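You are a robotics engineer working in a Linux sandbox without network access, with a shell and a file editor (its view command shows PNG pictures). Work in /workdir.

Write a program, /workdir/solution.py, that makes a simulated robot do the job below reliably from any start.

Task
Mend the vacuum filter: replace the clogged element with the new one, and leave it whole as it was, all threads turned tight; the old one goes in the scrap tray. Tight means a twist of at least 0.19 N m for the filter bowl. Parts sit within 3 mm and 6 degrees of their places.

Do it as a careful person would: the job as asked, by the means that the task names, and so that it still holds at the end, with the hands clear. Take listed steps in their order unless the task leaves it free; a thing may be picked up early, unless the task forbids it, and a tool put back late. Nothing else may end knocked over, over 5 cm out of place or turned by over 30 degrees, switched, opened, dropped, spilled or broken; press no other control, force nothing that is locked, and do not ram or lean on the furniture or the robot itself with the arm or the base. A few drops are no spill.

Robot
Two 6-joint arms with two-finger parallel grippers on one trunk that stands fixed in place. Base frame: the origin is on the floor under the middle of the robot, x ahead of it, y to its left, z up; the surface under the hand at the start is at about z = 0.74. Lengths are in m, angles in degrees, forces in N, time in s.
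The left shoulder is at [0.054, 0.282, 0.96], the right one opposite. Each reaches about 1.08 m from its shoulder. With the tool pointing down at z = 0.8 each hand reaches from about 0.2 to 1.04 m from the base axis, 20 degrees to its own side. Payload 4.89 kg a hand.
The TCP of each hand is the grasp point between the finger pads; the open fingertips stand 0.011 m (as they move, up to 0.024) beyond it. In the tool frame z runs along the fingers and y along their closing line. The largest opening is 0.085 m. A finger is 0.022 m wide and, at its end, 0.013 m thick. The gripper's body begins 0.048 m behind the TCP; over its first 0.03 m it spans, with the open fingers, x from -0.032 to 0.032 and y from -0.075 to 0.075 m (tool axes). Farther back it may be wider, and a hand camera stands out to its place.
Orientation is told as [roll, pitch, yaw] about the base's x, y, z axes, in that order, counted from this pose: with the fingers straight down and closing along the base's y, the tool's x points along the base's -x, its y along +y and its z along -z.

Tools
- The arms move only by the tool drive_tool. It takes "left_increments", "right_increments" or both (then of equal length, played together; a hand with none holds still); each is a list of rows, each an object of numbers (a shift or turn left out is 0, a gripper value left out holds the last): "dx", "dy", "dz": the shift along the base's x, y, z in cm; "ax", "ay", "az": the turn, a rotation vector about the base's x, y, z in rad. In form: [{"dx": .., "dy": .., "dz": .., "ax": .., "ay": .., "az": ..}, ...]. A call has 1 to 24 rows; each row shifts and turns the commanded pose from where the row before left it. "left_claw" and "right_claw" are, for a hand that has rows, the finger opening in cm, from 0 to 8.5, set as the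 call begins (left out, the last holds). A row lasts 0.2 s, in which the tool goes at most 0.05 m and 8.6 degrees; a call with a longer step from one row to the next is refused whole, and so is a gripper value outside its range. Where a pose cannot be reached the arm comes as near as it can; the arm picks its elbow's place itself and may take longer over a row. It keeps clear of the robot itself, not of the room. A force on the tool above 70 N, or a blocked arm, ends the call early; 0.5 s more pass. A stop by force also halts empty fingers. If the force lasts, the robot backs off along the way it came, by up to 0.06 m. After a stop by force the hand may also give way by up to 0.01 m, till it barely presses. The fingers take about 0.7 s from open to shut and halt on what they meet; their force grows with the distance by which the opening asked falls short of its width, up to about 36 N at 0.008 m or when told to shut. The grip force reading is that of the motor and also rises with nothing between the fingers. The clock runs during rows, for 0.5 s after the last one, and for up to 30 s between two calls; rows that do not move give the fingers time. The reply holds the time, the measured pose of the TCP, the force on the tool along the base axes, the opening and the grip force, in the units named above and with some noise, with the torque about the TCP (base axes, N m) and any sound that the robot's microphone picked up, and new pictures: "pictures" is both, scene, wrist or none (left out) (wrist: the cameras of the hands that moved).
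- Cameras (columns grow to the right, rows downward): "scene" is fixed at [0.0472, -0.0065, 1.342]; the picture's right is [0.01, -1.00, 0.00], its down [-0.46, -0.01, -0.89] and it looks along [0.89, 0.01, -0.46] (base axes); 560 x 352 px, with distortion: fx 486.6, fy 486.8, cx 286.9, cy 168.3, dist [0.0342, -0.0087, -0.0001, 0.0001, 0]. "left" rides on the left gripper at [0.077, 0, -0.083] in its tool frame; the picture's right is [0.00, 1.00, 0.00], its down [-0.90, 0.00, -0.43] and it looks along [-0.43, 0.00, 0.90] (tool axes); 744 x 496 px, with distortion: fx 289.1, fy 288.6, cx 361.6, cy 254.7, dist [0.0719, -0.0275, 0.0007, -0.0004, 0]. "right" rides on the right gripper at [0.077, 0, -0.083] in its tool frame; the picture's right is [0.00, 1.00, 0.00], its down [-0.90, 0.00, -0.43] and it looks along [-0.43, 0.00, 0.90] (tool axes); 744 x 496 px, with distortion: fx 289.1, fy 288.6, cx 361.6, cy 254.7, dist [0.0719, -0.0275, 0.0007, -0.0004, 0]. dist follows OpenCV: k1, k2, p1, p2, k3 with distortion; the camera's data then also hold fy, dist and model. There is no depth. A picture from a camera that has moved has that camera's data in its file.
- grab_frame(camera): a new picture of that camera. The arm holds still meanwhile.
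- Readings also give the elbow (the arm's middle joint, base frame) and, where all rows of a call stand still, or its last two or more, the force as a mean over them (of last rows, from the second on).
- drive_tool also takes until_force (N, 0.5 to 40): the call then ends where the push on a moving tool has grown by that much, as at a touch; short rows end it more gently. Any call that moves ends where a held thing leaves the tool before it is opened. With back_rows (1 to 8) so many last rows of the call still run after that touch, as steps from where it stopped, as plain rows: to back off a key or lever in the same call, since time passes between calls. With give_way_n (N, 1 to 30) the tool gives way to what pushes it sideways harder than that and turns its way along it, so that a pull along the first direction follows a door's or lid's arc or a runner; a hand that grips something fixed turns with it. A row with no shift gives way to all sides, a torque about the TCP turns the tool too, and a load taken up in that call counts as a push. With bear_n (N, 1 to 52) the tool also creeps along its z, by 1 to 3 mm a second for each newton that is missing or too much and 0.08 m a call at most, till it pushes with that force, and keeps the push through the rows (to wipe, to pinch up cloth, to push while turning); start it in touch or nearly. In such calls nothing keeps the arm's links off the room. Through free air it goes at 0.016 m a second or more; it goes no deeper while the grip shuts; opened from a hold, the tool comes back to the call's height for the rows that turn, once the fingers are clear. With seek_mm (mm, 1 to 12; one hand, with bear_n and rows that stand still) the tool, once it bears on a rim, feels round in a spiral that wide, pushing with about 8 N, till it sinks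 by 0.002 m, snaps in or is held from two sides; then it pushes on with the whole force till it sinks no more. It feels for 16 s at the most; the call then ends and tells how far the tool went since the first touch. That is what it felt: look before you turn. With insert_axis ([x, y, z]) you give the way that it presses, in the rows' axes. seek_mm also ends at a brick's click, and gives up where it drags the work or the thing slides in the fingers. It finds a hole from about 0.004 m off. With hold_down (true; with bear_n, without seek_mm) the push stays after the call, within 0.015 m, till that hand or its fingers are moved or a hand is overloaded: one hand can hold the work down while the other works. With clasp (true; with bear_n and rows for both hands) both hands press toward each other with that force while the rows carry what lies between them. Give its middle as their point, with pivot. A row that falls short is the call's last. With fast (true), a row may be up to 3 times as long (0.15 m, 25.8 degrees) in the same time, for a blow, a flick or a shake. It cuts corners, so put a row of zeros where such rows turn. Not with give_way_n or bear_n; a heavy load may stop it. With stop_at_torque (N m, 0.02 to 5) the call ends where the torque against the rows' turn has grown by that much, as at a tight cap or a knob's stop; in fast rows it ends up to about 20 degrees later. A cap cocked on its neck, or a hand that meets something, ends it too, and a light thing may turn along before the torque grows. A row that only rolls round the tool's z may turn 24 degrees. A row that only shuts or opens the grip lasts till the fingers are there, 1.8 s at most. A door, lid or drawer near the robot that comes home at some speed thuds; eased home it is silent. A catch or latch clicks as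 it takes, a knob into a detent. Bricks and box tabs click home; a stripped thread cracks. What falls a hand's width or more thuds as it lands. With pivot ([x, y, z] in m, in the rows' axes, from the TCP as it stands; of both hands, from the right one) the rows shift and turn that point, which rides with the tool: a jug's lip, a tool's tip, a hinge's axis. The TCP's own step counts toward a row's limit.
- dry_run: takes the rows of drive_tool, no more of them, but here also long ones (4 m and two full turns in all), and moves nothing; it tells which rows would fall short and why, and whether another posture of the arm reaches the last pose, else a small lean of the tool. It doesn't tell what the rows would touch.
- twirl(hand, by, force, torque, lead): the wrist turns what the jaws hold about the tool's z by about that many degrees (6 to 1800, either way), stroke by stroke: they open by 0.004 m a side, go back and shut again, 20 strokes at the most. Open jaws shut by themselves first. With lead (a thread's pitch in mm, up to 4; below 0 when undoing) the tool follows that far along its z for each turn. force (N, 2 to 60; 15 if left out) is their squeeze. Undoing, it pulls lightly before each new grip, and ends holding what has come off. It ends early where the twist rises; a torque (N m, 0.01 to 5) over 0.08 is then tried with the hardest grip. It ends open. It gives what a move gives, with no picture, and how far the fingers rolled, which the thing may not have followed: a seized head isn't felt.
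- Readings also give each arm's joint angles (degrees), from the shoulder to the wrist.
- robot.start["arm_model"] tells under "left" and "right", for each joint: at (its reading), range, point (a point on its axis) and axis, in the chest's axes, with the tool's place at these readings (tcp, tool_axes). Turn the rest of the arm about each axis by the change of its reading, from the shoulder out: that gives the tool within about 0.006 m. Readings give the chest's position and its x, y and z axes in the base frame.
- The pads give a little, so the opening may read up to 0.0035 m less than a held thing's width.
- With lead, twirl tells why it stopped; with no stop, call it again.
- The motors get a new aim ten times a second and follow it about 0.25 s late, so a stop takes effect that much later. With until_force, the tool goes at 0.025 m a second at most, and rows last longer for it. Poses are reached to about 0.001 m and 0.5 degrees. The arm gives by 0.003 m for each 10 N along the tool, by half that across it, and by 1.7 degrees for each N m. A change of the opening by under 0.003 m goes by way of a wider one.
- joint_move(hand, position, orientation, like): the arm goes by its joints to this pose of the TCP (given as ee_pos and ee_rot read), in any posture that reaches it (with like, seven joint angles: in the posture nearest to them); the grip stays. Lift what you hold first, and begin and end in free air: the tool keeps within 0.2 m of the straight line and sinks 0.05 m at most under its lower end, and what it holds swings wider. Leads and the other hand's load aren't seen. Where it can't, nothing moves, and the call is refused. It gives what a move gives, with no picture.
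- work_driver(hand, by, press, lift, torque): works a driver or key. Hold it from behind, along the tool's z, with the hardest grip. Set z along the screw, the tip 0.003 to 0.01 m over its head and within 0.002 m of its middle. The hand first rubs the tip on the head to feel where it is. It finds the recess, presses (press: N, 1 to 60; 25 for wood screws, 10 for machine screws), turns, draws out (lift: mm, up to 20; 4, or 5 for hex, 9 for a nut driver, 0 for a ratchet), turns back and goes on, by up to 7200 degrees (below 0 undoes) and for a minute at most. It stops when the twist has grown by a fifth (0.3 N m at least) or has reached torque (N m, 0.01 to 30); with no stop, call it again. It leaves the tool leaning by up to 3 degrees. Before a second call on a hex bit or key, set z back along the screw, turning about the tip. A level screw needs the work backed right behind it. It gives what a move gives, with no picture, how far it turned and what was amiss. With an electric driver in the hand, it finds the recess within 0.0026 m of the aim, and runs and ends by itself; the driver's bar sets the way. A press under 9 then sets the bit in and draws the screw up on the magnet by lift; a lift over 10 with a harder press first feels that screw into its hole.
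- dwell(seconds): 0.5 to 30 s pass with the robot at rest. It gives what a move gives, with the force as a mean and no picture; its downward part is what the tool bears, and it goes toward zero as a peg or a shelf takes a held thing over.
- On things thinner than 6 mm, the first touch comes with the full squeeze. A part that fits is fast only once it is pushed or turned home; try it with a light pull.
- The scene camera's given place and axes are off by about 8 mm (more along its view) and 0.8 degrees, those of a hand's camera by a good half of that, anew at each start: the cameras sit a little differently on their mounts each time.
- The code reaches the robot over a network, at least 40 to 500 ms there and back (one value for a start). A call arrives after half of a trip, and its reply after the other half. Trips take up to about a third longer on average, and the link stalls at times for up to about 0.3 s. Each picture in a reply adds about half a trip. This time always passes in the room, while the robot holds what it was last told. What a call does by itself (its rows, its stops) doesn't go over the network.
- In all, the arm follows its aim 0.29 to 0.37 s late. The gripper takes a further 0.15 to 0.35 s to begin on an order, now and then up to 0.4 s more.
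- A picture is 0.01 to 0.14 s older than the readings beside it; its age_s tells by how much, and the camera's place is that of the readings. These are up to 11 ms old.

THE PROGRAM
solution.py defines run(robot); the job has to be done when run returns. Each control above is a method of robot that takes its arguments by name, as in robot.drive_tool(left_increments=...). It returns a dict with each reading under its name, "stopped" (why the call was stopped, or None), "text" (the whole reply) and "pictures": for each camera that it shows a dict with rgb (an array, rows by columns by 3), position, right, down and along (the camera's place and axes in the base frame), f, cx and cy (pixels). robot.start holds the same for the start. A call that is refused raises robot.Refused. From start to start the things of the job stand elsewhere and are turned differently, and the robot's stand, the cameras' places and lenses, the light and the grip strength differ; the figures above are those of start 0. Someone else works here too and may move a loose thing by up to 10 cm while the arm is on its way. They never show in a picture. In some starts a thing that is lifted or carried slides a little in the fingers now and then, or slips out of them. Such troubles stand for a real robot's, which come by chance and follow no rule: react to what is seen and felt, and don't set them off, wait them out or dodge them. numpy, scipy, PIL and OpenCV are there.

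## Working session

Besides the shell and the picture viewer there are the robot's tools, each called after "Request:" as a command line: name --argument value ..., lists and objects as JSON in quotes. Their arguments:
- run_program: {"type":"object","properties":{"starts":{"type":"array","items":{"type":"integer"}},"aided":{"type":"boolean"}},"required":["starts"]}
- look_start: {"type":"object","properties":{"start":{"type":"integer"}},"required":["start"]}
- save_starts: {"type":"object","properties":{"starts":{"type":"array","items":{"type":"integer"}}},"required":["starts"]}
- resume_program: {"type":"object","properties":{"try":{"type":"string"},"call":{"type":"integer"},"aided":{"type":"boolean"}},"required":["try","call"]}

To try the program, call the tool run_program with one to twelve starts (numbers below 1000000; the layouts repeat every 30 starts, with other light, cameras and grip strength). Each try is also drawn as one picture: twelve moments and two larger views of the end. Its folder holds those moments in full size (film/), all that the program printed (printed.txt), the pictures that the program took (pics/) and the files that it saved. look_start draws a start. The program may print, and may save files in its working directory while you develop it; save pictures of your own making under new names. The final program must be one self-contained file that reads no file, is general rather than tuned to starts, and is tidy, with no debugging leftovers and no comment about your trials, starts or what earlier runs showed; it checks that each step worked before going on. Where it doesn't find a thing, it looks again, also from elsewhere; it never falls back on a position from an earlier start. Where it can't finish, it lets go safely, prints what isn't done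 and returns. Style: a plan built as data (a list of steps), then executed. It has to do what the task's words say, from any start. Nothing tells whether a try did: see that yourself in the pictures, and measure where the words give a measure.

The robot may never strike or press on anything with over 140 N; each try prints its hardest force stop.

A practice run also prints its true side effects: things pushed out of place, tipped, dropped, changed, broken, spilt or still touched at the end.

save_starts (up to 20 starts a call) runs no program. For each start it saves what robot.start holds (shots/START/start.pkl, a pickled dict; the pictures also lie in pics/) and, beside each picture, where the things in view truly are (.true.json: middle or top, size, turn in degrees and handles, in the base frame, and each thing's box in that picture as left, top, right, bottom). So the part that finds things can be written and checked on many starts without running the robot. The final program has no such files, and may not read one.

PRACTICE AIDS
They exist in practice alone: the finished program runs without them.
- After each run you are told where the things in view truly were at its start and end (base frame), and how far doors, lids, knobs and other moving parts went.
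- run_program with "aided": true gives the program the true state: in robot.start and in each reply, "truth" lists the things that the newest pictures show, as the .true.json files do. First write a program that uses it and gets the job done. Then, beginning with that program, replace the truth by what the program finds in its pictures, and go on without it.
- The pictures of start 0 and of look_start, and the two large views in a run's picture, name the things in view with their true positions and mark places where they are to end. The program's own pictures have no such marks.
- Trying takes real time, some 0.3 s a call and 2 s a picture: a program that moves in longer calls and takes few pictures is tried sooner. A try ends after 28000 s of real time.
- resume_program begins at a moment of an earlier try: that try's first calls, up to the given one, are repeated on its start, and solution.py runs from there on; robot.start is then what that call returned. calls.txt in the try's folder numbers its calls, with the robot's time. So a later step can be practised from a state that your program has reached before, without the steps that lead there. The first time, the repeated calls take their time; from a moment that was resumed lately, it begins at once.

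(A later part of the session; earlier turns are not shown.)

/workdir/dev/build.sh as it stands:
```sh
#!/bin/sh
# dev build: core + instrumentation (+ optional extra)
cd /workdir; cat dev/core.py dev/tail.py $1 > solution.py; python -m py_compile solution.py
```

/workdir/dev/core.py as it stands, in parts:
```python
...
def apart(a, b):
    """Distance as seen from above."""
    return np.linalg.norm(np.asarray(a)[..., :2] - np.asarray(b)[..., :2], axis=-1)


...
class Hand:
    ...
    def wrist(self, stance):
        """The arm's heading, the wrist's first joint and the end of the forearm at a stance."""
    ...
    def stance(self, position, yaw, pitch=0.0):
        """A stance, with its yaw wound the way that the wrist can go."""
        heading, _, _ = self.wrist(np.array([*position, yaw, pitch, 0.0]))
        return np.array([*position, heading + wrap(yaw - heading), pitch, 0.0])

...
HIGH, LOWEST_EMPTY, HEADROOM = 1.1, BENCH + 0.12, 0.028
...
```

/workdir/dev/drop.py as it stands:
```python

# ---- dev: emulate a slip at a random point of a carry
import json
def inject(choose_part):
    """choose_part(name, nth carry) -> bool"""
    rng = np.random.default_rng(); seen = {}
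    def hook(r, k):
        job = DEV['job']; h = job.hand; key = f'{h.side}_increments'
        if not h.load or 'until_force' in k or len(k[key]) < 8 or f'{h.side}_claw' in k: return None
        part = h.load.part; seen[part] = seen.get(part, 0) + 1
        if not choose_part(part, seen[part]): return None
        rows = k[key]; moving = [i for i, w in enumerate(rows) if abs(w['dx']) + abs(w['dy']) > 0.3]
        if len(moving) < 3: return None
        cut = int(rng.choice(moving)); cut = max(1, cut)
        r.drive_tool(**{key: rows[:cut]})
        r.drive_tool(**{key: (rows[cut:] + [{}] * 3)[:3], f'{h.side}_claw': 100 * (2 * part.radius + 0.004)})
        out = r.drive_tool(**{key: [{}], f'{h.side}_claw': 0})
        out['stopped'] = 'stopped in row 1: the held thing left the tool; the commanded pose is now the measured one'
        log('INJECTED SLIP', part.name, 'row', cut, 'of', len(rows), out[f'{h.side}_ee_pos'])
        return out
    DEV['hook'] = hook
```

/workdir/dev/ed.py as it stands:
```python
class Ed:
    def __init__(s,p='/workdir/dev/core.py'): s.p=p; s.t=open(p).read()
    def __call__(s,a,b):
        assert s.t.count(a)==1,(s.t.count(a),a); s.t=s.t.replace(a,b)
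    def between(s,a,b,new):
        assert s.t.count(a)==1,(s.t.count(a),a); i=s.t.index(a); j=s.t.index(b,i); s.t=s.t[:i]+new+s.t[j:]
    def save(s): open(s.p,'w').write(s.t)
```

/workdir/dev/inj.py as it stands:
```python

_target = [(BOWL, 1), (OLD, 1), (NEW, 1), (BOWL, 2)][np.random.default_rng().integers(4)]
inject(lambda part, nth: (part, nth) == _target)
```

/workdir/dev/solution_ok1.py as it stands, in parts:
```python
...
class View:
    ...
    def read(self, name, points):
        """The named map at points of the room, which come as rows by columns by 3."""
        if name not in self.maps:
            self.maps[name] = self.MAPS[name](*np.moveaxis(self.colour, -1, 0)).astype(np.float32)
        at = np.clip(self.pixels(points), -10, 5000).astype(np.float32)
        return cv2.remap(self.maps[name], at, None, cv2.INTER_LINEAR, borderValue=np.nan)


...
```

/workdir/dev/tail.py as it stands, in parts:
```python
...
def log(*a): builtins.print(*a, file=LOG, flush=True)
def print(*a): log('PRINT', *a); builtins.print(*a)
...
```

```bash
cd /workdir; cat > /tmp/drops.py <<'EOF'
import re,glob,ast,numpy as np
for f in sorted(glob.glob('runs/01[6-9]*/log.txt')+glob.glob('runs/02*/log.txt')):
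    L=open(f).read().split('\n'); filt=None
    for i,l in enumerate(L):
        m=re.match(r'\s+\* fit_mount [\d.]+s (.*)',l)
        if m: filt=np.array(ast.literal_eval(m.group(1))[0])
        if 'PRINT' in l and 'slipped' in l:
            name=re.search(r': (.*) slipped',l).group(1)
            prev=[x for x in L[max(0,i-3):i] if 'INJ' in x or ' p=' in x][-1]
            inj='INJ' in prev
            p=np.array(ast.literal_eval(re.search(r'(\[[^\]]*\])',prev).group(1) if inj else re.search(r' p=(\[[^\]]*\])',prev).group(1)))
            step=re.search(r'trying to (\w+ \w+ \w+)',l).group(1)
            for x in L[i:]:
                m=re.match(r'\s+\* measure [\d.]+s (.*)',x)
                if m:
                    t=ast.literal_eval(m.group(1))
                    if t[0]==name and t[8]: break
            q=np.array(t[8][0])
            print(f[5:-8].ljust(13),'inj' if inj else 'NAT',name[4:].ljust(16),step.ljust(18),'rel',np.round(p[:2]-filt[:2],3),'z',p[2],'->',q,'tilt',t[8][2],'dist %.2f'%np.linalg.norm(q[:2]-p[:2]))
EOF
dev/py /tmp/drops.py | sort -k3,3 -s
```

```text
017_start1    inj bowl             put the bowl       rel [ 0.016 -0.082] z 0.8838 -> [ 0.407 -0.102  0.775] tilt 0 dist 0.02
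017_start12   inj bowl             unscrew the bowl   rel [-0.004 -0.126] z 0.843 -> [ 0.259 -0.207  0.768] tilt 92 dist 0.13
017_start17   inj bowl             unscrew the bowl   rel [ 0.013 -0.124] z 0.8424 -> [ 0.418 -0.095  0.768] tilt 92 dist 0.03
017_start2    inj bowl             put the bowl       rel [-0.001 -0.001] z 0.9035 -> [0.485 0.1   0.826] tilt 0 dist 0.00
017_start9    inj bowl             put the bowl       rel [ 0.002 -0.076] z 0.8952 -> [ 0.492 -0.175  0.768] tilt 92 dist 0.07
019_start12   inj bowl             unscrew the bowl   rel [-0.002 -0.048] z 0.9066 -> [ 0.588 -0.257  0.768] tilt 92 dist 0.26
019_start15   inj bowl             unscrew the bowl   rel [ 0.004 -0.112] z 0.8455 -> [ 0.434 -0.169  0.768] tilt 92 dist 0.01
019_start18   inj bowl             unscrew the bowl   rel [ 0.006 -0.159] z 0.8106 -> [ 0.442 -0.158  0.775] tilt 0 dist 0.00
019_start36   inj bowl             unscrew the bowl   rel [ 0.002 -0.126] z 0.8336 -> [ 0.438 -0.205  0.775] tilt 0 dist 0.02
019_start37   inj bowl             put the bowl       rel [ 0.001 -0.   ] z 0.9031 -> [0.435 0.    0.826] tilt 0 dist 0.00
019_start6    inj bowl             unscrew the bowl   rel [ 0.005 -0.161] z 0.8203 -> [ 0.444 -0.263  0.775] tilt 0 dist 0.00
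020_start42   inj bowl             unscrew the bowl   rel [-0.003 -0.089] z 0.8512 -> [ 0.369 -0.276  0.775] tilt 180 dist 0.14
020_start64   inj bowl             put the bowl       rel [-0.003 -0.132] z 0.8341 -> [ 0.381 -0.141  0.775] tilt 0 dist 0.01
020_start65   inj bowl             put the bowl       rel [0.041 0.03 ] z 0.9029 -> [0.491 0.606 0.028] tilt 92 dist 0.68
020_start69   inj bowl             put the bowl       rel [ 0.004 -0.083] z 0.8838 -> [ 0.442 -0.164  0.775] tilt 0 dist 0.03
020_start70   inj bowl             unscrew the bowl   rel [ 0.03  -0.002] z 0.9036 -> [ 0.526 -0.315  0.768] tilt 92 dist 0.27
020_start71   NAT bowl             unscrew the bowl   rel [-0.001  0.001] z 0.9025 -> [ 0.485 -0.1    0.826] tilt 0 dist 0.00
020_start71   inj bowl             unscrew the bowl   rel [ 0.038 -0.07 ] z 0.8861 -> [ 0.552 -0.345  0.768] tilt 92 dist 0.18
020_start73   inj bowl             unscrew the bowl   rel [ 0.008 -0.074] z 0.8691 -> [ 0.476 -0.195  0.768] tilt 92 dist 0.19
020_start73   NAT bowl             unscrew the bowl   rel [ 0.09  -0.238] z 0.8275 -> [ 0.595 -0.176  0.768] tilt 92 dist 0.12
022_start100  inj bowl             put the bowl       rel [-0.     0.001] z 0.9035 -> [ 0.435 -0.05   0.826] tilt 0 dist 0.00
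022_start102  inj bowl             put the bowl       rel [-0.004 -0.125] z 0.8329 -> [ 0.38  -0.191  0.775] tilt 0 dist 0.02
022_start103  inj bowl             unscrew the bowl   rel [ 0.016 -0.151] z 0.8083 -> [ 0.4   -0.1    0.775] tilt 0 dist 0.00
022_start92   inj bowl             unscrew the bowl   rel [ 0.006 -0.079] z 0.8524 -> [ 0.528 -0.141  0.768] tilt 92 dist 0.17
022_start93   NAT bowl             unscrew the bowl   rel [0.002 0.001] z 0.9035 -> [ 0.786 -0.077  0.837] tilt 48 dist 0.02
022_start93   inj bowl             put the bowl       rel [ 0. -0.] z 0.9044 -> [ 0.764 -0.057  0.827] tilt 3 dist 0.00
022_start95   inj bowl             unscrew the bowl   rel [0.091 0.041] z 0.8229 -> [ 0.543 -0.02   0.775] tilt 180 dist 0.08
022_start96   inj bowl             put the bowl       rel [ 0.003 -0.076] z 0.8868 -> [ 0.441 -0.222  0.768] tilt 92 dist 0.05
022_start97   inj bowl             put the bowl       rel [ 0.014 -0.046] z 0.9024 -> [ 0.971 -0.056  0.028] tilt 92 dist 0.52
022_start98   inj bowl             unscrew the bowl   rel [0.085 0.038] z 0.8357 -> [0.517 0.107 0.767] tilt 92 dist 0.09
022_start99   inj bowl             unscrew the bowl   rel [ 0.006 -0.149] z 0.8117 -> [ 0.439 -0.199  0.775] tilt 0 dist 0.00
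017_start13   inj clogged element  put the clogged    rel [-0.019  0.187] z 0.8444 -> [0.37  0.246 0.759] tilt 90 dist 0.01
017_start14   inj clogged element  put the clogged    rel [-0.006  0.077] z 0.8547 -> [0.325 0.099 0.755] tilt 90 dist 0.06
017_start16   inj clogged element  put the clogged    rel [0.039 0.056] z 0.8658 -> [ 0.879 -0.026  0.755] tilt 90 dist 0.08
017_start5    inj clogged element  put the clogged    rel [-0.008  0.094] z 0.8441 -> [0.382 0.016 0.755] tilt 90 dist 0.02
019_start19   inj clogged element  put the clogged    rel [-0.017  0.203] z 0.8434 -> [0.37  0.199 0.759] tilt 90 dist 0.00
019_start42   inj clogged element  put the clogged    rel [-0.017  0.212] z 0.8354 -> [0.372 0.138 0.77 ] tilt 0 dist 0.02
020_start12   inj clogged element  put the clogged    rel [-0.019  0.214] z 0.8345 -> [0.37  0.132 0.77 ] tilt 0 dist 0.03
020_start72   inj clogged element  put the clogged    rel [-0.011  0.129] z 0.8428 -> [0.378 0.049 0.766] tilt 0 dist 0.03
020_start74   inj clogged element  put the clogged    rel [-0.006  0.064] z 0.8667 -> [0.402 0.134 0.755] tilt 90 dist 0.07
020_start74   NAT clogged element  put the clogged    rel [0.013 0.134] z 0.8283 -> [0.385 0.129 0.755] tilt 90 dist 0.01
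020_start74   NAT clogged element  put the clogged    rel [-0.002  0.128] z 0.8291 -> [0.391 0.129 0.755] tilt 90 dist 0.01
020_start76   inj clogged element  put the clogged    rel [0.137 0.186] z 0.8195 -> [0.894 0.112 0.77 ] tilt 0 dist 0.02
022_start101  inj clogged element  put the clogged    rel [-0.006  0.071] z 0.8565 -> [0.465 0.03  0.755] tilt 90 dist 0.06
022_start93   NAT clogged element  put the clogged    rel [0.065 0.089] z 0.8434 -> [0.846 0.049 0.755] tilt 90 dist 0.02
017_start10   inj new element      seat the new       rel [ 0.009 -0.034] z 0.868 -> [ 0.509 -0.112  0.758] tilt 97 dist 0.07
017_start11   inj new element      seat the new       rel [-0.009 -0.062] z 0.8588 -> [ 0.463 -0.192  0.766] tilt 0 dist 0.03
017_start6    inj new element      seat the new       rel [0.004 0.035] z 0.8655 -> [ 0.489 -0.046  0.76 ] tilt 103 dist 0.05
019_start0    inj new element      seat the new       rel [ 0.048 -0.011] z 0.8655 -> [ 0.872 -0.106  0.755] tilt 90 dist 0.07
019_start0    NAT new element      seat the new       rel [-0.073 -0.176] z 0.8286 -> [ 0.72  -0.198  0.766] tilt 180 dist 0.05
019_start3    inj new element      seat the new       rel [-0.046  0.02 ] z 0.8666 -> [ 0.7   -0.03   0.766] tilt 0 dist 0.02
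019_start35   inj new element      seat the new       rel [ 0.063 -0.023] z 0.8664 -> [ 0.461 -0.123  0.766] tilt 0 dist 0.01
019_start7    inj new element      seat the new       rel [ 0.    -0.072] z 0.8622 -> [ 0.438 -0.103  0.766] tilt 0 dist 0.03
022_start94   inj new element      seat the new       rel [0.002 0.002] z 0.8639 -> [ 0.363 -0.007  0.813] tilt 56 dist 0.03
```

```bash
cd /workdir; f(){ grep -vE "VIEW|has_colour|find_site|likely_poses|^  [0-9]+ [rl] |TOUCH|is_at" runs/$1/log.txt | cut -c1-200; }; f 022_start98 | sed -n '/INJ/,/CHECK put the clogged/p'; echo; f 022_start101 | sed -n '/INJ/,/CHECK put the bowl back/p' | grep -v choose
```

```text
INJECTED SLIP the bowl row 7 of 16 [0.5693, 0.0379, 0.8357]
PRINT Trouble while trying to unscrew the bowl and stand it aside: the bowl slipped out of the fingers.
>> make_safe
==== CHECK unscrew the bowl and stand it aside
   * choose 0.2s (28, [0.569, 0.038, 1.04, -44.89, 0.0], 0.085, 'awk', np.float64(0.0))
   * choose 2.0s (28, [0.516, 0.105, 0.874, 45.11, 0.0], 0.085, 'awk', np.float64(0.0))
   * measure 1.5s ('the bowl', [0.5155, 0.1072, 0.7685], [0.08, -1.0, 0.0], 'tilt', 90, 'fit', 0.67, 'TRUE', ([0.517, 0.107, 0.767], 'tilt', 92, 'yaw', 5.0))
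>> pick the bowl
   * choose 0.9s (120, [0.516, 0.1, 0.768, 102.478, -24.0], 0.079, 'awk', np.float64(1.47))
PRINT Trouble while trying to unscrew the bowl and stand it aside: the bowl is no longer seen where it was.
>> make_safe
==== CHECK unscrew the bowl and stand it aside
   * choose 0.2s (28, [0.516, 0.107, 0.874, -44.89, 0.0], 0.085, 'awk', np.float64(0.0))
   * measure 3.1s ('the bowl', [0.5162, 0.1063, 0.7685], [0.09, -1.0, 0.0], 'tilt', 90, 'fit', 0.65, 'TRUE', ([0.517, 0.107, 0.767], 'tilt', 92, 'yaw', 5.0))
>> pick the bowl
   * choose 1.2s (120, [0.517, 0.099, 0.768, 103.014, -24.0], 0.079, 'awk', np.float64(1.47))
   * take_up 0.0s ([-0.0061, -0.0, 0.0026], [0.91, 0.0, -0.41])
>> put aside
   * choose 0.9s (275, [0.6, -0.0, 0.782, 90.11, 66.0], 0.076, 'awk', np.float64(0.0))
==== CHECK unscrew the bowl and stand it aside
   * choose 0.3s (28, [0.6, 0.0, 0.88, -44.89, 0.0], 0.085, 'awk', np.float64(0.0))
   * measure 3.9s ('the bowl', [0.6, 0.0004, 0.775], [0.0, 0.0, 1.0], 'tilt', 0, 'fit', 0.66, 'TRUE', ([0.6, 0.0, 0.775], 'tilt', 0, 'yaw', 34.0))
==== CHECK put the clogged element in the scrap tray

INJECTED SLIP the clogged element row 3 of 20 [0.4789, -0.0293, 0.8565]
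PRINT Trouble while trying to put the clogged element in the scrap tray: the clogged element slipped out of the fingers.
>> make_safe
==== CHECK unscrew the bowl and stand it aside
   * measure 1.8s ('the bowl', [0.5616, -0.2401, 0.775], [0.0, 0.0, 1.0], 'tilt', 0, 'fit', 0.71, 'TRUE', ([0.561, -0.24, 0.775], 'tilt', 0, 'yaw', -1.0))
==== CHECK put the clogged element in the scrap tray
   * measure 1.9s ('the clogged element', [0.4615, 0.0315, 0.7676], [-0.42, 0.79, 0.44], 'tilt', 64, 'fit', 0.66, 'TRUE', ([0.465, 0.03, 0.755], 'tilt', 90, 'yaw', -158.0))
>> pick the clogged element
PRINT Trouble while trying to put the clogged element in the scrap tray: the clogged element is no longer seen where it was.
>> make_safe
==== CHECK unscrew the bowl and stand it aside
   * measure 2.1s ('the bowl', [0.5615, -0.24, 0.775], [0.0, 0.0, 1.0], 'tilt', 0, 'fit', 0.69, 'TRUE', ([0.561, -0.24, 0.775], 'tilt', 0, 'yaw', -1.0))
==== CHECK put the clogged element in the scrap tray
   * measure 2.9s ('the clogged element', [0.4645, 0.0295, 0.755], [-0.38, 0.92, 0.0], 'tilt', 90, 'fit', 0.62, 'TRUE', ([0.465, 0.03, 0.755], 'tilt', 90, 'yaw', -158.0))
>> pick the clogged element
   * take_up 0.0s ([-0.0002, -0.0, 0.0117], [-1.0, 0.0, 0.0])
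>> put tray
==== CHECK put the clogged element in the scrap tray
   * measure 2.9s ('the clogged element', [0.469, 0.1409, 0.759], [-1.0, 0.01, 0.0], 'tilt', 90, 'fit', 0.64, 'TRUE', ([0.469, 0.142, 0.759], 'tilt', 90, 'yaw', -90.0))
==== CHECK seat the new element
   * measure 2.0s ('the new element', [0.4615, -0.2574, 0.766], [0.0, 0.0, 1.0], 'tilt', 0, 'fit', 0.89, 'TRUE', ([0.462, -0.258, 0.766], 'tilt', 0, 'yaw', -109.0))
>> pick the new element
PRINT Trouble while trying to seat the new element: the fingers closed to 0.000 m, which is not on the new element.
>> make_safe
==== CHECK unscrew the bowl and stand it aside
   * measure 5.8s ('the bowl', [0.5608, -0.2409, 0.775], [0.0, 0.0, 1.0], 'tilt', 0, 'fit', 0.7, 'TRUE', ([0.561, -0.24, 0.775], 'tilt', 0, 'yaw', -1.0))
==== CHECK put the clogged element in the scrap tray
   * measure 1.5s ('the clogged element', [0.4677, 0.1409, 0.759], [1.0, -0.01, 0.0], 'tilt', 90, 'fit', 0.71, 'TRUE', ([0.469, 0.142, 0.759], 'tilt', 90, 'yaw', -90.0))
==== CHECK seat the new element
   * measure 4.8s ('the new element', [0.4407, -0.2754, 0.755], [-0.21, 0.98, 0.0], 'tilt', 90, 'fit', -0.28, 'TRUE', ([0.456, -0.324, 0.766], 'tilt', 0, 'yaw', -109.0))
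   * measure 3.6s ('the new element', [0.4554, -0.3237, 0.766], [0.0, 0.0, 1.0], 'tilt', 0, 'fit', 0.85, 'TRUE', ([0.456, -0.324, 0.766], 'tilt', 0, 'yaw', -109.0))
>> pick the new element
   * take_up 0.0s ([0.0004, -0.0, 0.0151], [0.0, 0.0, -1.0])
>> put seat
==== CHECK seat the new element
   * measure 1.4s ('the new element', [0.4845, -0.1004, 0.808], [0.0, 0.0, 1.0], 'tilt', 0, 'fit', 0.75, 'TRUE', ([0.485, -0.1, 0.808], 'tilt', 0, 'yaw', -108.0))
==== CHECK put the bowl back on its neck
```

```bash
cd /workdir; cat > /tmp/forces.py <<'EOF'
import re,glob,ast,numpy as np,sys
for f in sorted(sum([glob.glob(f'runs/{a}*/log.txt') for a in sys.argv[1:]],[])):
    ctx='';out=[];seek=0
    for l in open(f):
        if l.startswith('>>'): ctx=l.strip()
        m=re.search(r'F=(\[[^\]]*\])',l)
        if 'seek_mm' in l: seek+=1
        if m:
            F=np.array(ast.literal_eval(m.group(1)))
            if np.linalg.norm(F)>14: out.append((l.split()[0],ctx[3:],F.tolist()))
    print(f[5:-8],'seeks',seek,out[:5],len(out))
EOF
dev/py /tmp/forces.py 020 022
```

```text
020_start12 seeks 0 [] 0
020_start42 seeks 0 [] 0
020_start64 seeks 0 [] 0
020_start65 seeks 1 [('356', 'make_safe', [-14.0, 4.4, 0.3]), ('503', 'make_safe', [-14.1, 3.5, 0.3]), ('629', 'make_safe', [-24.1, 9.6, 0.5])] 3
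020_start66 seeks 0 [] 0
020_start69 seeks 0 [] 0
020_start70 seeks 0 [] 0
020_start71 seeks 0 [] 0
020_start72 seeks 0 [] 0
020_start73 seeks 0 [] 0
020_start74 seeks 0 [] 0
020_start76 seeks 0 [] 0
022_start100 seeks 0 [] 0
022_start101 seeks 1 [] 0
022_start102 seeks 1 [] 0
022_start103 seeks 0 [] 0
022_start92 seeks 1 [] 0
022_start93 seeks 1 [] 0
022_start94 seeks 0 [] 0
022_start95 seeks 0 [] 0
022_start96 seeks 0 [] 0
022_start97 seeks 0 [] 0
022_start98 seeks 0 [('268', 'screw_on', [-1.1, -15.2, 3.8]), ('272', 'screw_on', [-6.0, -19.8, 5.3])] 2
022_start99 seeks 0 [] 0
```

```bash
cd /workdir; grep -vE "has_colour|find_site|likely_poses" runs/020_start65/log.txt | grep -B9 -A6 -E "^  (356|629) " | cut -c1-220; grep -c . runs/022_start97/log.txt; grep -E "TEXT" runs/022_start97/log.txt | sort | uniq -c | sort -rn | cut -c1-250
```

```text
  348 VIEW v093
  349 l t=675.3 n=14 {'left_claw': 8.5} p=[0.3818, -0.0997, 0.9217] r=[0.0, -0.1, -45.1] F=[0.3, 0.2, 0.7] M=[0.03, -0.02, 0.01] gap=0.0853
  350 VIEW v094
   * measure 1.5s ('the bowl', [0.3639, -0.1162, 0.8105], [-1.0, -0.06, 0.0], 'tilt', 90, 'fit', 0.21, 'TRUE', ([0.491, 0.606, 0.028], 'tilt', 92, 'yaw', 40.0))
      DRY left hand would fall short: row 2, 3 (row 2: the arm would meet the other arm; short by 0.016 m and 2.0 degrees; another posture of the arm reaches the last pose)
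      DRY left hand would fall short: row 4, 5, 6, 7, 8, 9 (row 4: joint 3 at its end (1 is at the shoulder); short by 0.003 m and 8.0 degrees; another posture of the arm reaches the last pose)
   * choose 1.6s (28, [0.44, -0.345, 1.03, -134.784, -15.0], 0.085, 'awk', np.float64(0.0))
  354 l t=680.7 n=12 {'left_claw': 8.5} p=[0.3301, -0.3438, 1.0295] r=[0.0, -14.7, -44.8] F=[-0.2, 0.1, -0.1] M=[0.01, -0.01, -0.01] gap=0.0853
  355 VIEW v095
  356 l t=684.5 n=14 {'left_claw': 8.5} p=[0.434, -0.3457, 1.0294] r=[2.1, -13.7, -136.6] F=[-14.0, 4.4, 0.3] M=[-0.45, -1.5, -0.4] gap=0.0853
  357 VIEW v096
  358 l t=696.3 n=24 {'left_claw': 8.5} p=[0.4221, 0.3324, 1.0878] r=[-0.4, -2.3, -20.2] F=[-0.3, -0.7, 0.3] M=[0.02, -0.02, -0.04] gap=0.0853
  359 l t=698.0 n=5 {'left_claw': 8.5} p=[0.4194, 0.4485, 1.1024] r=[0.0, -0.1, -0.4] F=[0.2, -0.2, 0.1] M=[0.0, 0.02, 0.0] gap=0.0853
   * choose 0.2s (28, [0.777, -0.599, 0.88, 45.105, 0.0], 0.085, 'awk', np.float64(0.0))
  361 r t=702.3 n=17 {'right_claw': 8.5} p=[0.7793, -0.5973, 0.8775] r=[0.0, -0.2, -44.6] F=[0.7, -0.4, -0.5] M=[-0.02, -0.01, 0.0] gap=0.0853
  362 VIEW v097
--
  621 VIEW v193
  622 l t=1262.7 n=14 {'left_claw': 8.5} p=[0.3882, -0.1046, 0.9191] r=[-0.2, 0.1, -45.1] F=[-0.1, 0.3, -0.9] M=[0.03, -0.01, 0.01] gap=0.0853
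  623 VIEW v194
   * measure 1.5s ('the bowl', [0.3667, -0.1168, 0.8105], [-1.0, -0.06, 0.0], 'tilt', 90, 'fit', 0.26, 'TRUE', ([0.491, 0.606, 0.028], 'tilt', 92, 'yaw', 40.0))
      DRY left hand would fall short: row 2, 3 (row 2: the arm would meet the other arm; short by 0.035 m and 4.0 degrees; another posture of the arm reaches the last pose)
      DRY left hand would fall short: row 4, 5, 6, 7, 8, 9 (row 4: joint 3 at its end (1 is at the shoulder); short by 0.005 m and 15.0 degrees; another posture of the arm reaches the last pose)
   * choose 1.4s (28, [0.44, -0.345, 1.03, -134.784, -15.0], 0.085, 'awk', np.float64(0.0))
  627 l t=1268.1 n=12 {'left_claw': 8.5} p=[0.3334, -0.3502, 1.0302] r=[-0.3, -15.0, -45.3] F=[-0.4, 0.1, 0.3] M=[0.01, 0.02, 0.02] gap=0.0853
  628 VIEW v195
  629 l t=1271.9 n=14 {'left_claw': 8.5} p=[0.4365, -0.3504, 1.0296] r=[4.0, -13.4, -137.7] F=[-24.1, 9.6, 0.5] M=[-1.1, -2.61, -0.52] gap=0.0853
  630 VIEW v196
  631 l t=1282.9 n=24 {'left_claw': 8.5} p=[0.4282, 0.3271, 1.0868] r=[-0.2, -2.1, -20.4] F=[0.2, 0.1, -0.8] M=[-0.01, -0.03, 0.0] gap=0.0853
  632 l t=1284.6 n=5 {'left_claw': 8.5} p=[0.4261, 0.4418, 1.0962] r=[-0.1, 0.1, -0.5] F=[-0.3, 0.5, -0.1] M=[0.02, -0.06, -0.03] gap=0.0853
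   * choose 0.2s (28, [0.781, -0.598, 0.88, 45.105, 0.0], 0.085, 'awk', np.float64(0.0))
  634 r t=1288.9 n=17 {'right_claw': 8.5} p=[0.7836, -0.5933, 0.8784] r=[0.0, -0.2, -44.5] F=[0.1, 0.0, 0.5] M=[0.0, -0.01, -0.01] gap=0.0852
  635 VIEW v197
1132
      9       TEXT ['stopped in row 1 (right hand): TOUCH']
```

```bash
cd /workdir; ls runs/022_start92/film | head -20; grep -E "^  [0-9]+ [rl] " runs/022_start92/log.txt | awk '{print $2}' | uniq -c; grep DRY runs/02[02]*/log.txt | grep "other arm" | cut -d: -f1 | uniq -c; dev/py - <<'EOF'
from PIL import Image
import glob
fs=['runs/022_start92/film/'+sorted(__import__('os').listdir('runs/022_start92/film'))[i] for i in (5,6,7)]+['runs/022_start93/film/'+sorted(__import__('os').listdir('runs/022_start93/film'))[i] for i in (0,5,7)]
ims=[Image.open(f).convert('RGB') for f in fs]
w,h=ims[0].size; print(w,h)
W=Image.new('RGB',(w*3,h*2))
for i,m in enumerate(ims): W.paste(m.resize((w,h)),((i%3)*w,(i//3)*h))
W.save('/tmp/m.png')
EOF
```

```text
00_0s.png
01_26s.png
02_51s.png
03_80s.png
04_111s.png
05_140s.png
06_165s.png
07_212s.png
08_266s.png
09_332s.png
10_411s.png
11_502s.png
      2 l
    224 r
      3 runs/020_start65/log.txt
640 400
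```

View /tmp/m.png

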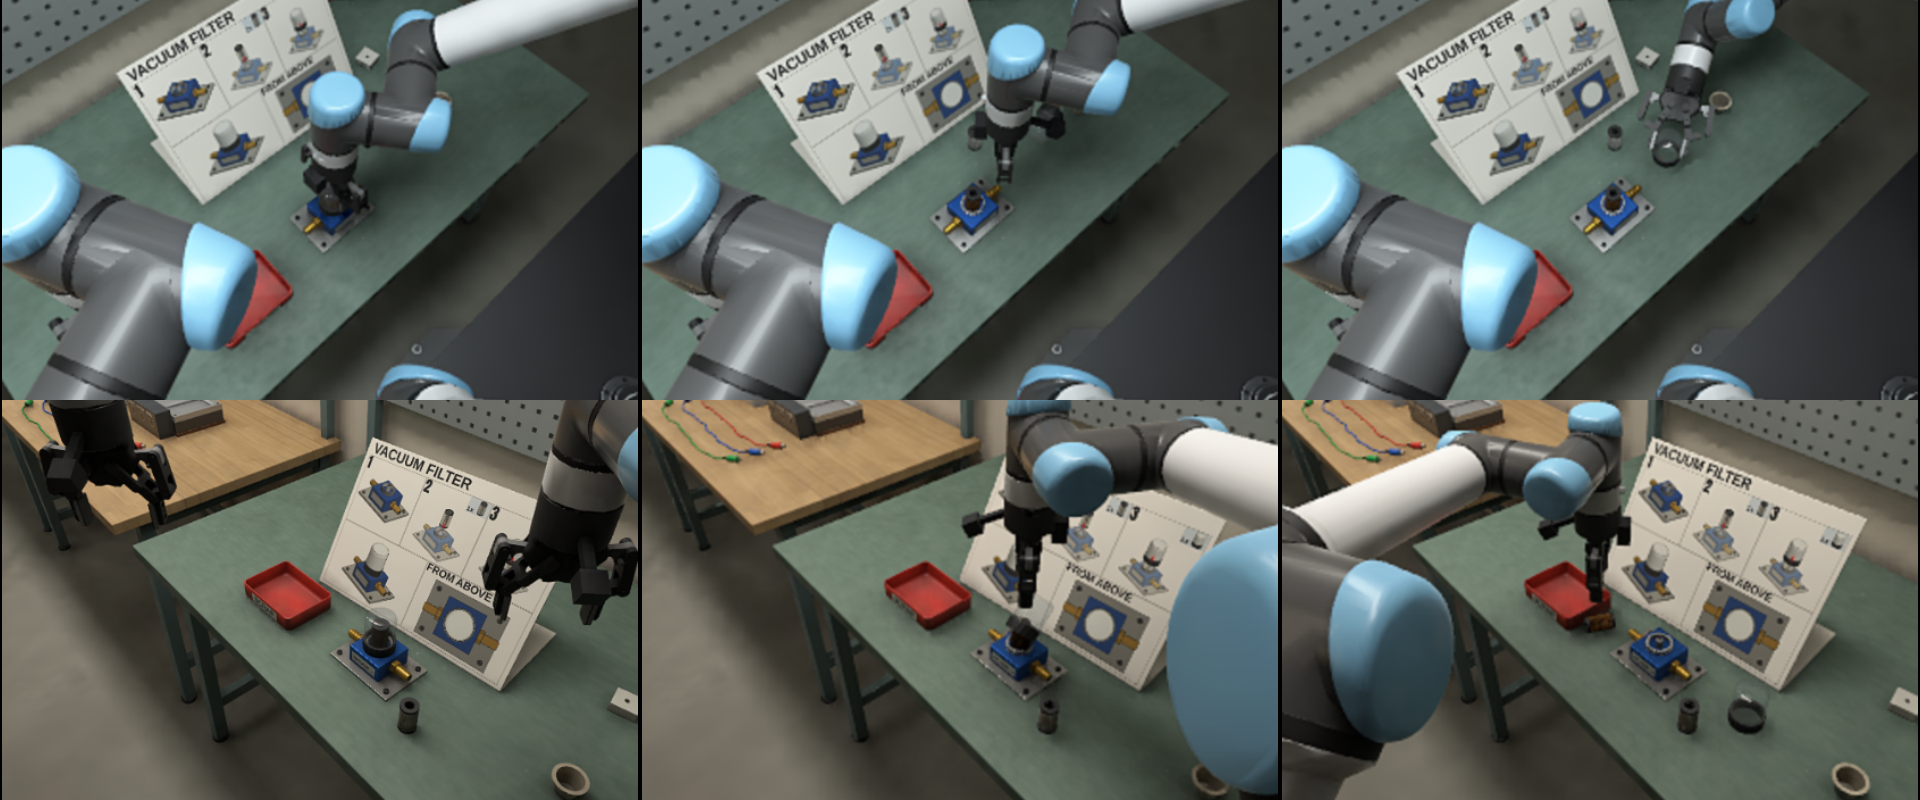

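```bash
cd /workdir/dev; ./py - <<'EOF'
from ed import Ed
e=Ed()
e('FOLDED, STRETCHED = 0.16, 0.812','FOLDED, STRETCHED, FAR_SIDE = 0.16, 0.812, 0.4')
e('''        """Below 0 where the arm would be overstretched or folded against the trunk."""
        _, _, forearm = self.wrist(stance)
        return min(self.STRETCHED - np.linalg.norm(forearm - self.shoulder),
                   apart(forearm, self.shoulder) - self.FOLDED)
''','''        """Below 0 where the arm would be overstretched, folded against the trunk or near the other, parked one."""
        _, joint, forearm = self.wrist(stance)
        return min(self.STRETCHED - np.linalg.norm(forearm - self.shoulder),
                   apart(forearm, self.shoulder) - self.FOLDED,
                   self.FAR_SIDE + self.sign * stance[1], self.FAR_SIDE + self.sign * joint[1])
''')
e('[0.42, 0.45 * self.hand.sign, HIGH]','[0.42, 0.62 * self.hand.sign, HIGH]')
e.save()
EOF
cd ..; awk 'length>120' dev/core.py; sh dev/build.sh "dev/drop.py dev/inj.py"
```

```text
(no output)
```

Request:
run_program --starts '[104,105,106,107,108,109,120,122,123,124,133,136]' --aided true

```text
start 104: the program ran to its end; ended at 524 s after 256 calls; force stops 0; side effects: none; picture: runs/023_start104/film.png
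truly, at the start (base frame, m): new element middle [0.419, -0.226, 0.766], turned -153.0 degrees; filter bowl middle [0.385, 0.0, 0.817], turned -90.0 degrees; clogged element middle [0.385, 0.0, 0.808], turned -90.0 degrees; scrap top [0.365, 0.235, 0.744], turned -90.0 degrees; wet pulp pot middle [0.415, -0.34, 0.756], turned -103.0 degrees; white sensor block middle [0.615, -0.32, 0.749], turned 12.0 degrees; scrap tray middle [0.365, 0.235, 0.757], turned -90.0 degrees; filter leaflet middle [0.646, -0.012, 0.873], turned -90.0 degrees
truly, at the end (base frame, m): filter bowl middle [0.385, 0.0, 0.817], turned 26.0 degrees; wet pulp pot middle [0.415, -0.34, 0.756], turned -103.0 degrees
Trouble while trying to unscrew the bowl and stand it aside: the bowl slipped out of the fingers.
Done: the new element is in, the old one in the tray, the bowl tight at 0.32 N m.

start 105: the program ran to its end; ended at 659 s after 284 calls; force stops 0; side effects: none; picture: runs/023_start105/film.png
truly, at the start (base frame, m): new element middle [0.524, -0.162, 0.766], turned -156.0 degrees; filter bowl middle [0.435, -0.05, 0.817], turned -90.0 degrees; clogged element middle [0.435, -0.05, 0.808], turned -90.0 degrees; scrap top [0.415, 0.185, 0.744], turned -90.0 degrees; filter leaflet middle [0.709, -0.039, 0.873], turned -89.0 degrees; white sensor block middle [0.665, -0.37, 0.749], turned 12.0 degrees; wet pulp pot middle [0.465, -0.39, 0.756], turned -103.0 degrees; scrap tray middle [0.415, 0.185, 0.757], turned -90.0 degrees; paint brush middle [0.855, -0.47, 0.748], turned -110.0 degrees
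truly, at the end (base frame, m): new element middle [0.435, -0.049, 0.808], turned -157.0 degrees; filter bowl middle [0.435, -0.05, 0.817], turned -173.0 degrees; wet pulp pot middle [0.465, -0.39, 0.756], turned -103.0 degrees
Trouble while trying to put the clogged element in the scrap tray: the clogged element slipped out of the fingers.
Done: the new element is in, the old one in the tray, the bowl tight at 0.32 N m.

start 106: the program ran to its end; ended at 579 s after 312 calls; force stops 0; side effects: none; picture: runs/023_start106/film.png
truly, at the start (base frame, m): new element middle [0.903, -0.057, 0.766], turned 79.0 degrees; filter bowl middle [0.767, -0.06, 0.817], turned -135.0 degrees; clogged element middle [0.767, -0.06, 0.808], turned -135.0 degrees; scrap top [0.919, 0.12, 0.744], turned -135.0 degrees; wet pulp pot middle [0.548, -0.322, 0.756], turned -148.0 degrees; white sensor block middle [0.703, -0.449, 0.749], turned -33.0 degrees; scrap tray middle [0.919, 0.12, 0.757], turned -135.0 degrees
truly, at the end (base frame, m): new element middle [0.767, -0.061, 0.808], turned 63.0 degrees; filter bowl middle [0.767, -0.06, 0.817], turned 156.0 degrees; clogged element middle [0.913, 0.115, 0.77], turned -126.0 degrees; scrap top [0.919, 0.12, 0.744], turned -135.0 degrees
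Trouble while trying to unscrew the bowl and stand it aside: the bowl slipped out of the fingers.
Done: the new element is in, the old one in the tray, the bowl tight at 0.32 N m.

start 107: the program ran to its end; ended at 625 s after 324 calls; force stops 0; side effects: none; picture: runs/023_start107/film.png
truly, at the start (base frame, m): filter bowl middle [0.385, 0.05, 0.817], turned -90.0 degrees; clogged element middle [0.385, 0.05, 0.808], turned -90.0 degrees; scrap top [0.365, 0.285, 0.744], turned -90.0 degrees; filter leaflet middle [0.579, 0.164, 0.873], turned -86.0 degrees; scrap tray middle [0.365, 0.285, 0.757], turned -90.0 degrees; white sensor block middle [0.615, -0.27, 0.749], turned 12.0 degrees; wet pulp pot middle [0.415, -0.29, 0.756], turned -103.0 degrees
truly, at the end (base frame, m): new element middle [0.385, 0.05, 0.808], turned -31.0 degrees; filter bowl middle [0.385, 0.05, 0.817], turned -118.0 degrees; clogged element middle [0.365, 0.286, 0.77], turned -90.0 degrees; scrap top [0.365, 0.285, 0.744], turned -90.0 degrees
Trouble while trying to put the bowl back on its neck: the bowl slipped out of the fingers.
Done: the new element is in, the old one in the tray, the bowl tight at 0.32 N m.

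start 108: the program ran to its end; ended at 623 s after 293 calls; force stops 0; side effects: none; picture: runs/023_start108/film.png
truly, at the start (base frame, m): new element middle [0.514, -0.029, 0.766], turned -130.0 degrees; filter bowl middle [0.435, 0.0, 0.817], turned -90.0 degrees; clogged element middle [0.435, 0.0, 0.808], turned -90.0 degrees; scrap top [0.415, 0.235, 0.744], turned -90.0 degrees; filter leaflet middle [0.691, -0.014, 0.873], turned -96.0 degrees; scrap tray middle [0.415, 0.235, 0.757], turned -90.0 degrees; wet pulp pot middle [0.465, -0.34, 0.756], turned -103.0 degrees; white sensor block middle [0.665, -0.32, 0.749], turned 12.0 degrees
truly, at the end (base frame, m): new element middle [0.435, 0.0, 0.808], turned -135.0 degrees; filter bowl middle [0.435, 0.0, 0.817], turned -3.0 degrees; clogged element middle [0.416, 0.238, 0.77], turned 4.0 degrees; scrap top [0.415, 0.235, 0.744], turned -90.0 degrees; wet pulp pot middle [0.465, -0.34, 0.756], turned -103.0 degrees
Trouble while trying to put the clogged element in the scrap tray: the clogged element slipped out of the fingers.
Done: the new element is in, the old one in the tray, the bowl tight at 0.32 N m.

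start 109: the program ran to its end; ended at 1418 s after 706 calls; force stops 0; side effects: vf bowl is still touched; picture: runs/023_start109/film.png
truly, at the start (base frame, m): new element middle [0.384, -0.258, 0.766], turned -16.0 degrees; filter bowl middle [0.385, 0.0, 0.817], turned -90.0 degrees; clogged element middle [0.385, 0.0, 0.808], turned -90.0 degrees; scrap top [0.365, 0.235, 0.744], turned -90.0 degrees; filter leaflet middle [0.592, 0.117, 0.873], turned -93.0 degrees; white sensor block middle [0.615, -0.32, 0.749], turned 12.0 degrees; wet pulp pot middle [0.415, -0.34, 0.756], turned -103.0 degrees; scrap tray middle [0.365, 0.235, 0.757], turned -90.0 degrees
truly, at the end (base frame, m): new element middle [0.385, 0.0, 0.808], turned -15.0 degrees; filter bowl middle [0.185, -0.115, 0.729], turned 98.0 degrees; clogged element middle [0.365, 0.236, 0.77], turned -90.0 degrees; scrap top [0.365, 0.235, 0.744], turned -90.0 degrees; filter leaflet middle [0.592, 0.117, 0.873], turned -93.0 degrees; scrap tray middle [0.365, 0.235, 0.757], turned -90.0 degrees; wet pulp pot middle [0.415, -0.34, 0.756], turned -103.0 degrees
Trouble while trying to unscrew the bowl and stand it aside: the bowl slipped out of the fingers.
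Trouble while trying to put the bowl back on its neck: the bowl slipped out of the fingers.
Trouble while trying to unscrew the bowl and stand it aside: the bowl was not found.
Trouble while trying to unscrew the bowl and stand it aside: the bowl was not found.

start 120: the program ran to its end; ended at 770 s after 343 calls; force stops 0; side effects: none; picture: runs/023_start120/film.png
truly, at the start (base frame, m): new element middle [0.878, -0.087, 0.766], turned 84.0 degrees; filter bowl middle [0.767, -0.06, 0.817], turned -135.0 degrees; clogged element middle [0.767, -0.06, 0.808], turned -135.0 degrees; scrap top [0.919, 0.12, 0.744], turned -135.0 degrees; wet pulp pot middle [0.548, -0.322, 0.756], turned -148.0 degrees; white sensor block middle [0.703, -0.449, 0.749], turned -33.0 degrees
truly, at the end (base frame, m): new element middle [0.767, -0.061, 0.808], turned 85.0 degrees; filter bowl middle [0.767, -0.06, 0.817], turned 101.0 degrees; clogged element middle [0.907, 0.133, 0.77], turned -135.0 degrees; scrap top [0.919, 0.12, 0.744], turned -135.0 degrees
Trouble while trying to unscrew the bowl and stand it aside: the bowl slipped out of the fingers.
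Trouble while trying to put the bowl back on its neck: the bowl is no longer seen where it was.
Done: the new element is in, the old one in the tray, the bowl tight at 0.31 N m.

start 122: the program ran to its end; ended at 596 s after 332 calls; force stops 0; side effects: none; picture: runs/023_start122/film.png
truly, at the start (base frame, m): new element middle [0.6, -0.012, 0.766], turned 106.0 degrees; filter bowl middle [0.485, 0.1, 0.817], turned -90.0 degrees; clogged element middle [0.485, 0.1, 0.808], turned -90.0 degrees; scrap top [0.465, 0.335, 0.744], turned -90.0 degrees; filter leaflet middle [0.762, 0.065, 0.873], turned -91.0 degrees; white sensor block middle [0.715, -0.22, 0.749], turned 12.0 degrees; wet pulp pot middle [0.515, -0.24, 0.756], turned -103.0 degrees; scrap tray middle [0.465, 0.335, 0.757], turned -90.0 degrees; paint brush middle [0.905, -0.32, 0.748], turned -110.0 degrees
truly, at the end (base frame, m): new element middle [0.485, 0.1, 0.808], turned 105.0 degrees; filter bowl middle [0.485, 0.1, 0.817], turned 170.0 degrees; clogged element middle [0.467, 0.334, 0.77], turned -90.0 degrees; scrap top [0.465, 0.335, 0.744], turned -90.0 degrees
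Trouble while trying to put the bowl back on its neck: the bowl slipped out of the fingers.
Done: the new element is in, the old one in the tray, the bowl tight at 0.31 N m.

start 123: the program ran to its end; ended at 536 s after 311 calls; force stops 0; side effects: none; picture: runs/023_start123/film.png
truly, at the start (base frame, m): new element middle [0.638, -0.107, 0.766], turned 88.0 degrees; filter bowl middle [0.767, -0.06, 0.817], turned -135.0 degrees; clogged element middle [0.767, -0.06, 0.808], turned -135.0 degrees; scrap top [0.919, 0.12, 0.744], turned -135.0 degrees; wet pulp pot middle [0.548, -0.322, 0.756], turned -148.0 degrees; white sensor block middle [0.703, -0.449, 0.749], turned -33.0 degrees
truly, at the end (base frame, m): new element middle [0.768, -0.06, 0.808], turned 89.0 degrees; filter bowl middle [0.767, -0.06, 0.817], turned 157.0 degrees; clogged element middle [0.908, 0.136, 0.77], turned -135.0 degrees; scrap top [0.919, 0.12, 0.744], turned -135.0 degrees
Trouble while trying to put the bowl back on its neck: the bowl slipped out of the fingers.
Done: the new element is in, the old one in the tray, the bowl tight at 0.33 N m.

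start 124: the program ran to its end; ended at 657 s after 290 calls; force stops 0; side effects: none; picture: runs/023_start124/film.png
truly, at the start (base frame, m): new element middle [0.285, -0.22, 0.766], turned 157.0 degrees; filter bowl middle [0.385, 0.0, 0.817], turned -90.0 degrees; clogged element middle [0.385, 0.0, 0.808], turned -90.0 degrees; scrap top [0.365, 0.235, 0.744], turned -90.0 degrees; filter leaflet middle [0.567, -0.023, 0.873], turned -95.0 degrees; white sensor block middle [0.615, -0.32, 0.749], turned 12.0 degrees; wet pulp pot middle [0.415, -0.34, 0.756], turned -103.0 degrees; scrap tray middle [0.365, 0.235, 0.757], turned -90.0 degrees
truly, at the end (base frame, m): new element middle [0.385, 0.0, 0.808], turned 158.0 degrees; filter bowl middle [0.385, 0.0, 0.817], turned 52.0 degrees; wet pulp pot middle [0.415, -0.34, 0.756], turned -103.0 degrees
Trouble while trying to unscrew the bowl and stand it aside: the bowl slipped out of the fingers.
Done: the new element is in, the old one in the tray, the bowl tight at 0.31 N m.

start 133: the program ran to its end; ended at 575 s after 298 calls; force stops 0; side effects: none; picture: runs/023_start133/film.png
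truly, at the start (base frame, m): new element middle [0.353, -0.219, 0.766], turned 97.0 degrees; filter bowl middle [0.385, 0.05, 0.817], turned -90.0 degrees; clogged element middle [0.385, 0.05, 0.808], turned -90.0 degrees; scrap top [0.365, 0.285, 0.744], turned -90.0 degrees; white sensor block middle [0.615, -0.27, 0.749], turned 12.0 degrees; wet pulp pot middle [0.415, -0.29, 0.756], turned -103.0 degrees; filter leaflet middle [0.58, 0.098, 0.873], turned -87.0 degrees; paint brush middle [0.805, -0.37, 0.748], turned -110.0 degrees; scrap tray middle [0.365, 0.285, 0.757], turned -90.0 degrees
truly, at the end (base frame, m): filter bowl middle [0.385, 0.05, 0.817], turned 1.0 degrees; clogged element middle [0.363, 0.286, 0.77], turned -81.0 degrees; scrap top [0.365, 0.285, 0.744], turned -90.0 degrees
Trouble while trying to put the bowl back on its neck: the bowl slipped out of the fingers.
Done: the new element is in, the old one in the tray, the bowl tight at 0.31 N m.

start 136: the program ran to its end; ended at 661 s after 348 calls; force stops 0; side effects: none; picture: runs/023_start136/film.png
truly, at the start (base frame, m): new element middle [0.903, -0.057, 0.766], turned 79.0 degrees; filter bowl middle [0.767, -0.06, 0.817], turned -135.0 degrees; clogged element middle [0.767, -0.06, 0.808], turned -135.0 degrees; scrap top [0.919, 0.12, 0.744], turned -135.0 degrees; wet pulp pot middle [0.548, -0.322, 0.756], turned -148.0 degrees; scrap tray middle [0.919, 0.12, 0.757], turned -135.0 degrees; white sensor block middle [0.703, -0.449, 0.749], turned -33.0 degrees; filter leaflet middle [0.957, -0.331, 0.873], turned -128.0 degrees
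truly, at the end (base frame, m): new element middle [0.767, -0.061, 0.808], turned 74.0 degrees; filter bowl middle [0.767, -0.06, 0.817], turned -39.0 degrees; clogged element middle [0.961, 0.148, 0.77], turned -126.0 degrees; scrap top [0.919, 0.12, 0.744], turned -135.0 degrees
Trouble while trying to seat the new element: the new element slipped out of the fingers.
Done: the new element is in, the old one in the tray, the bowl tight at 0.31 N m.
```

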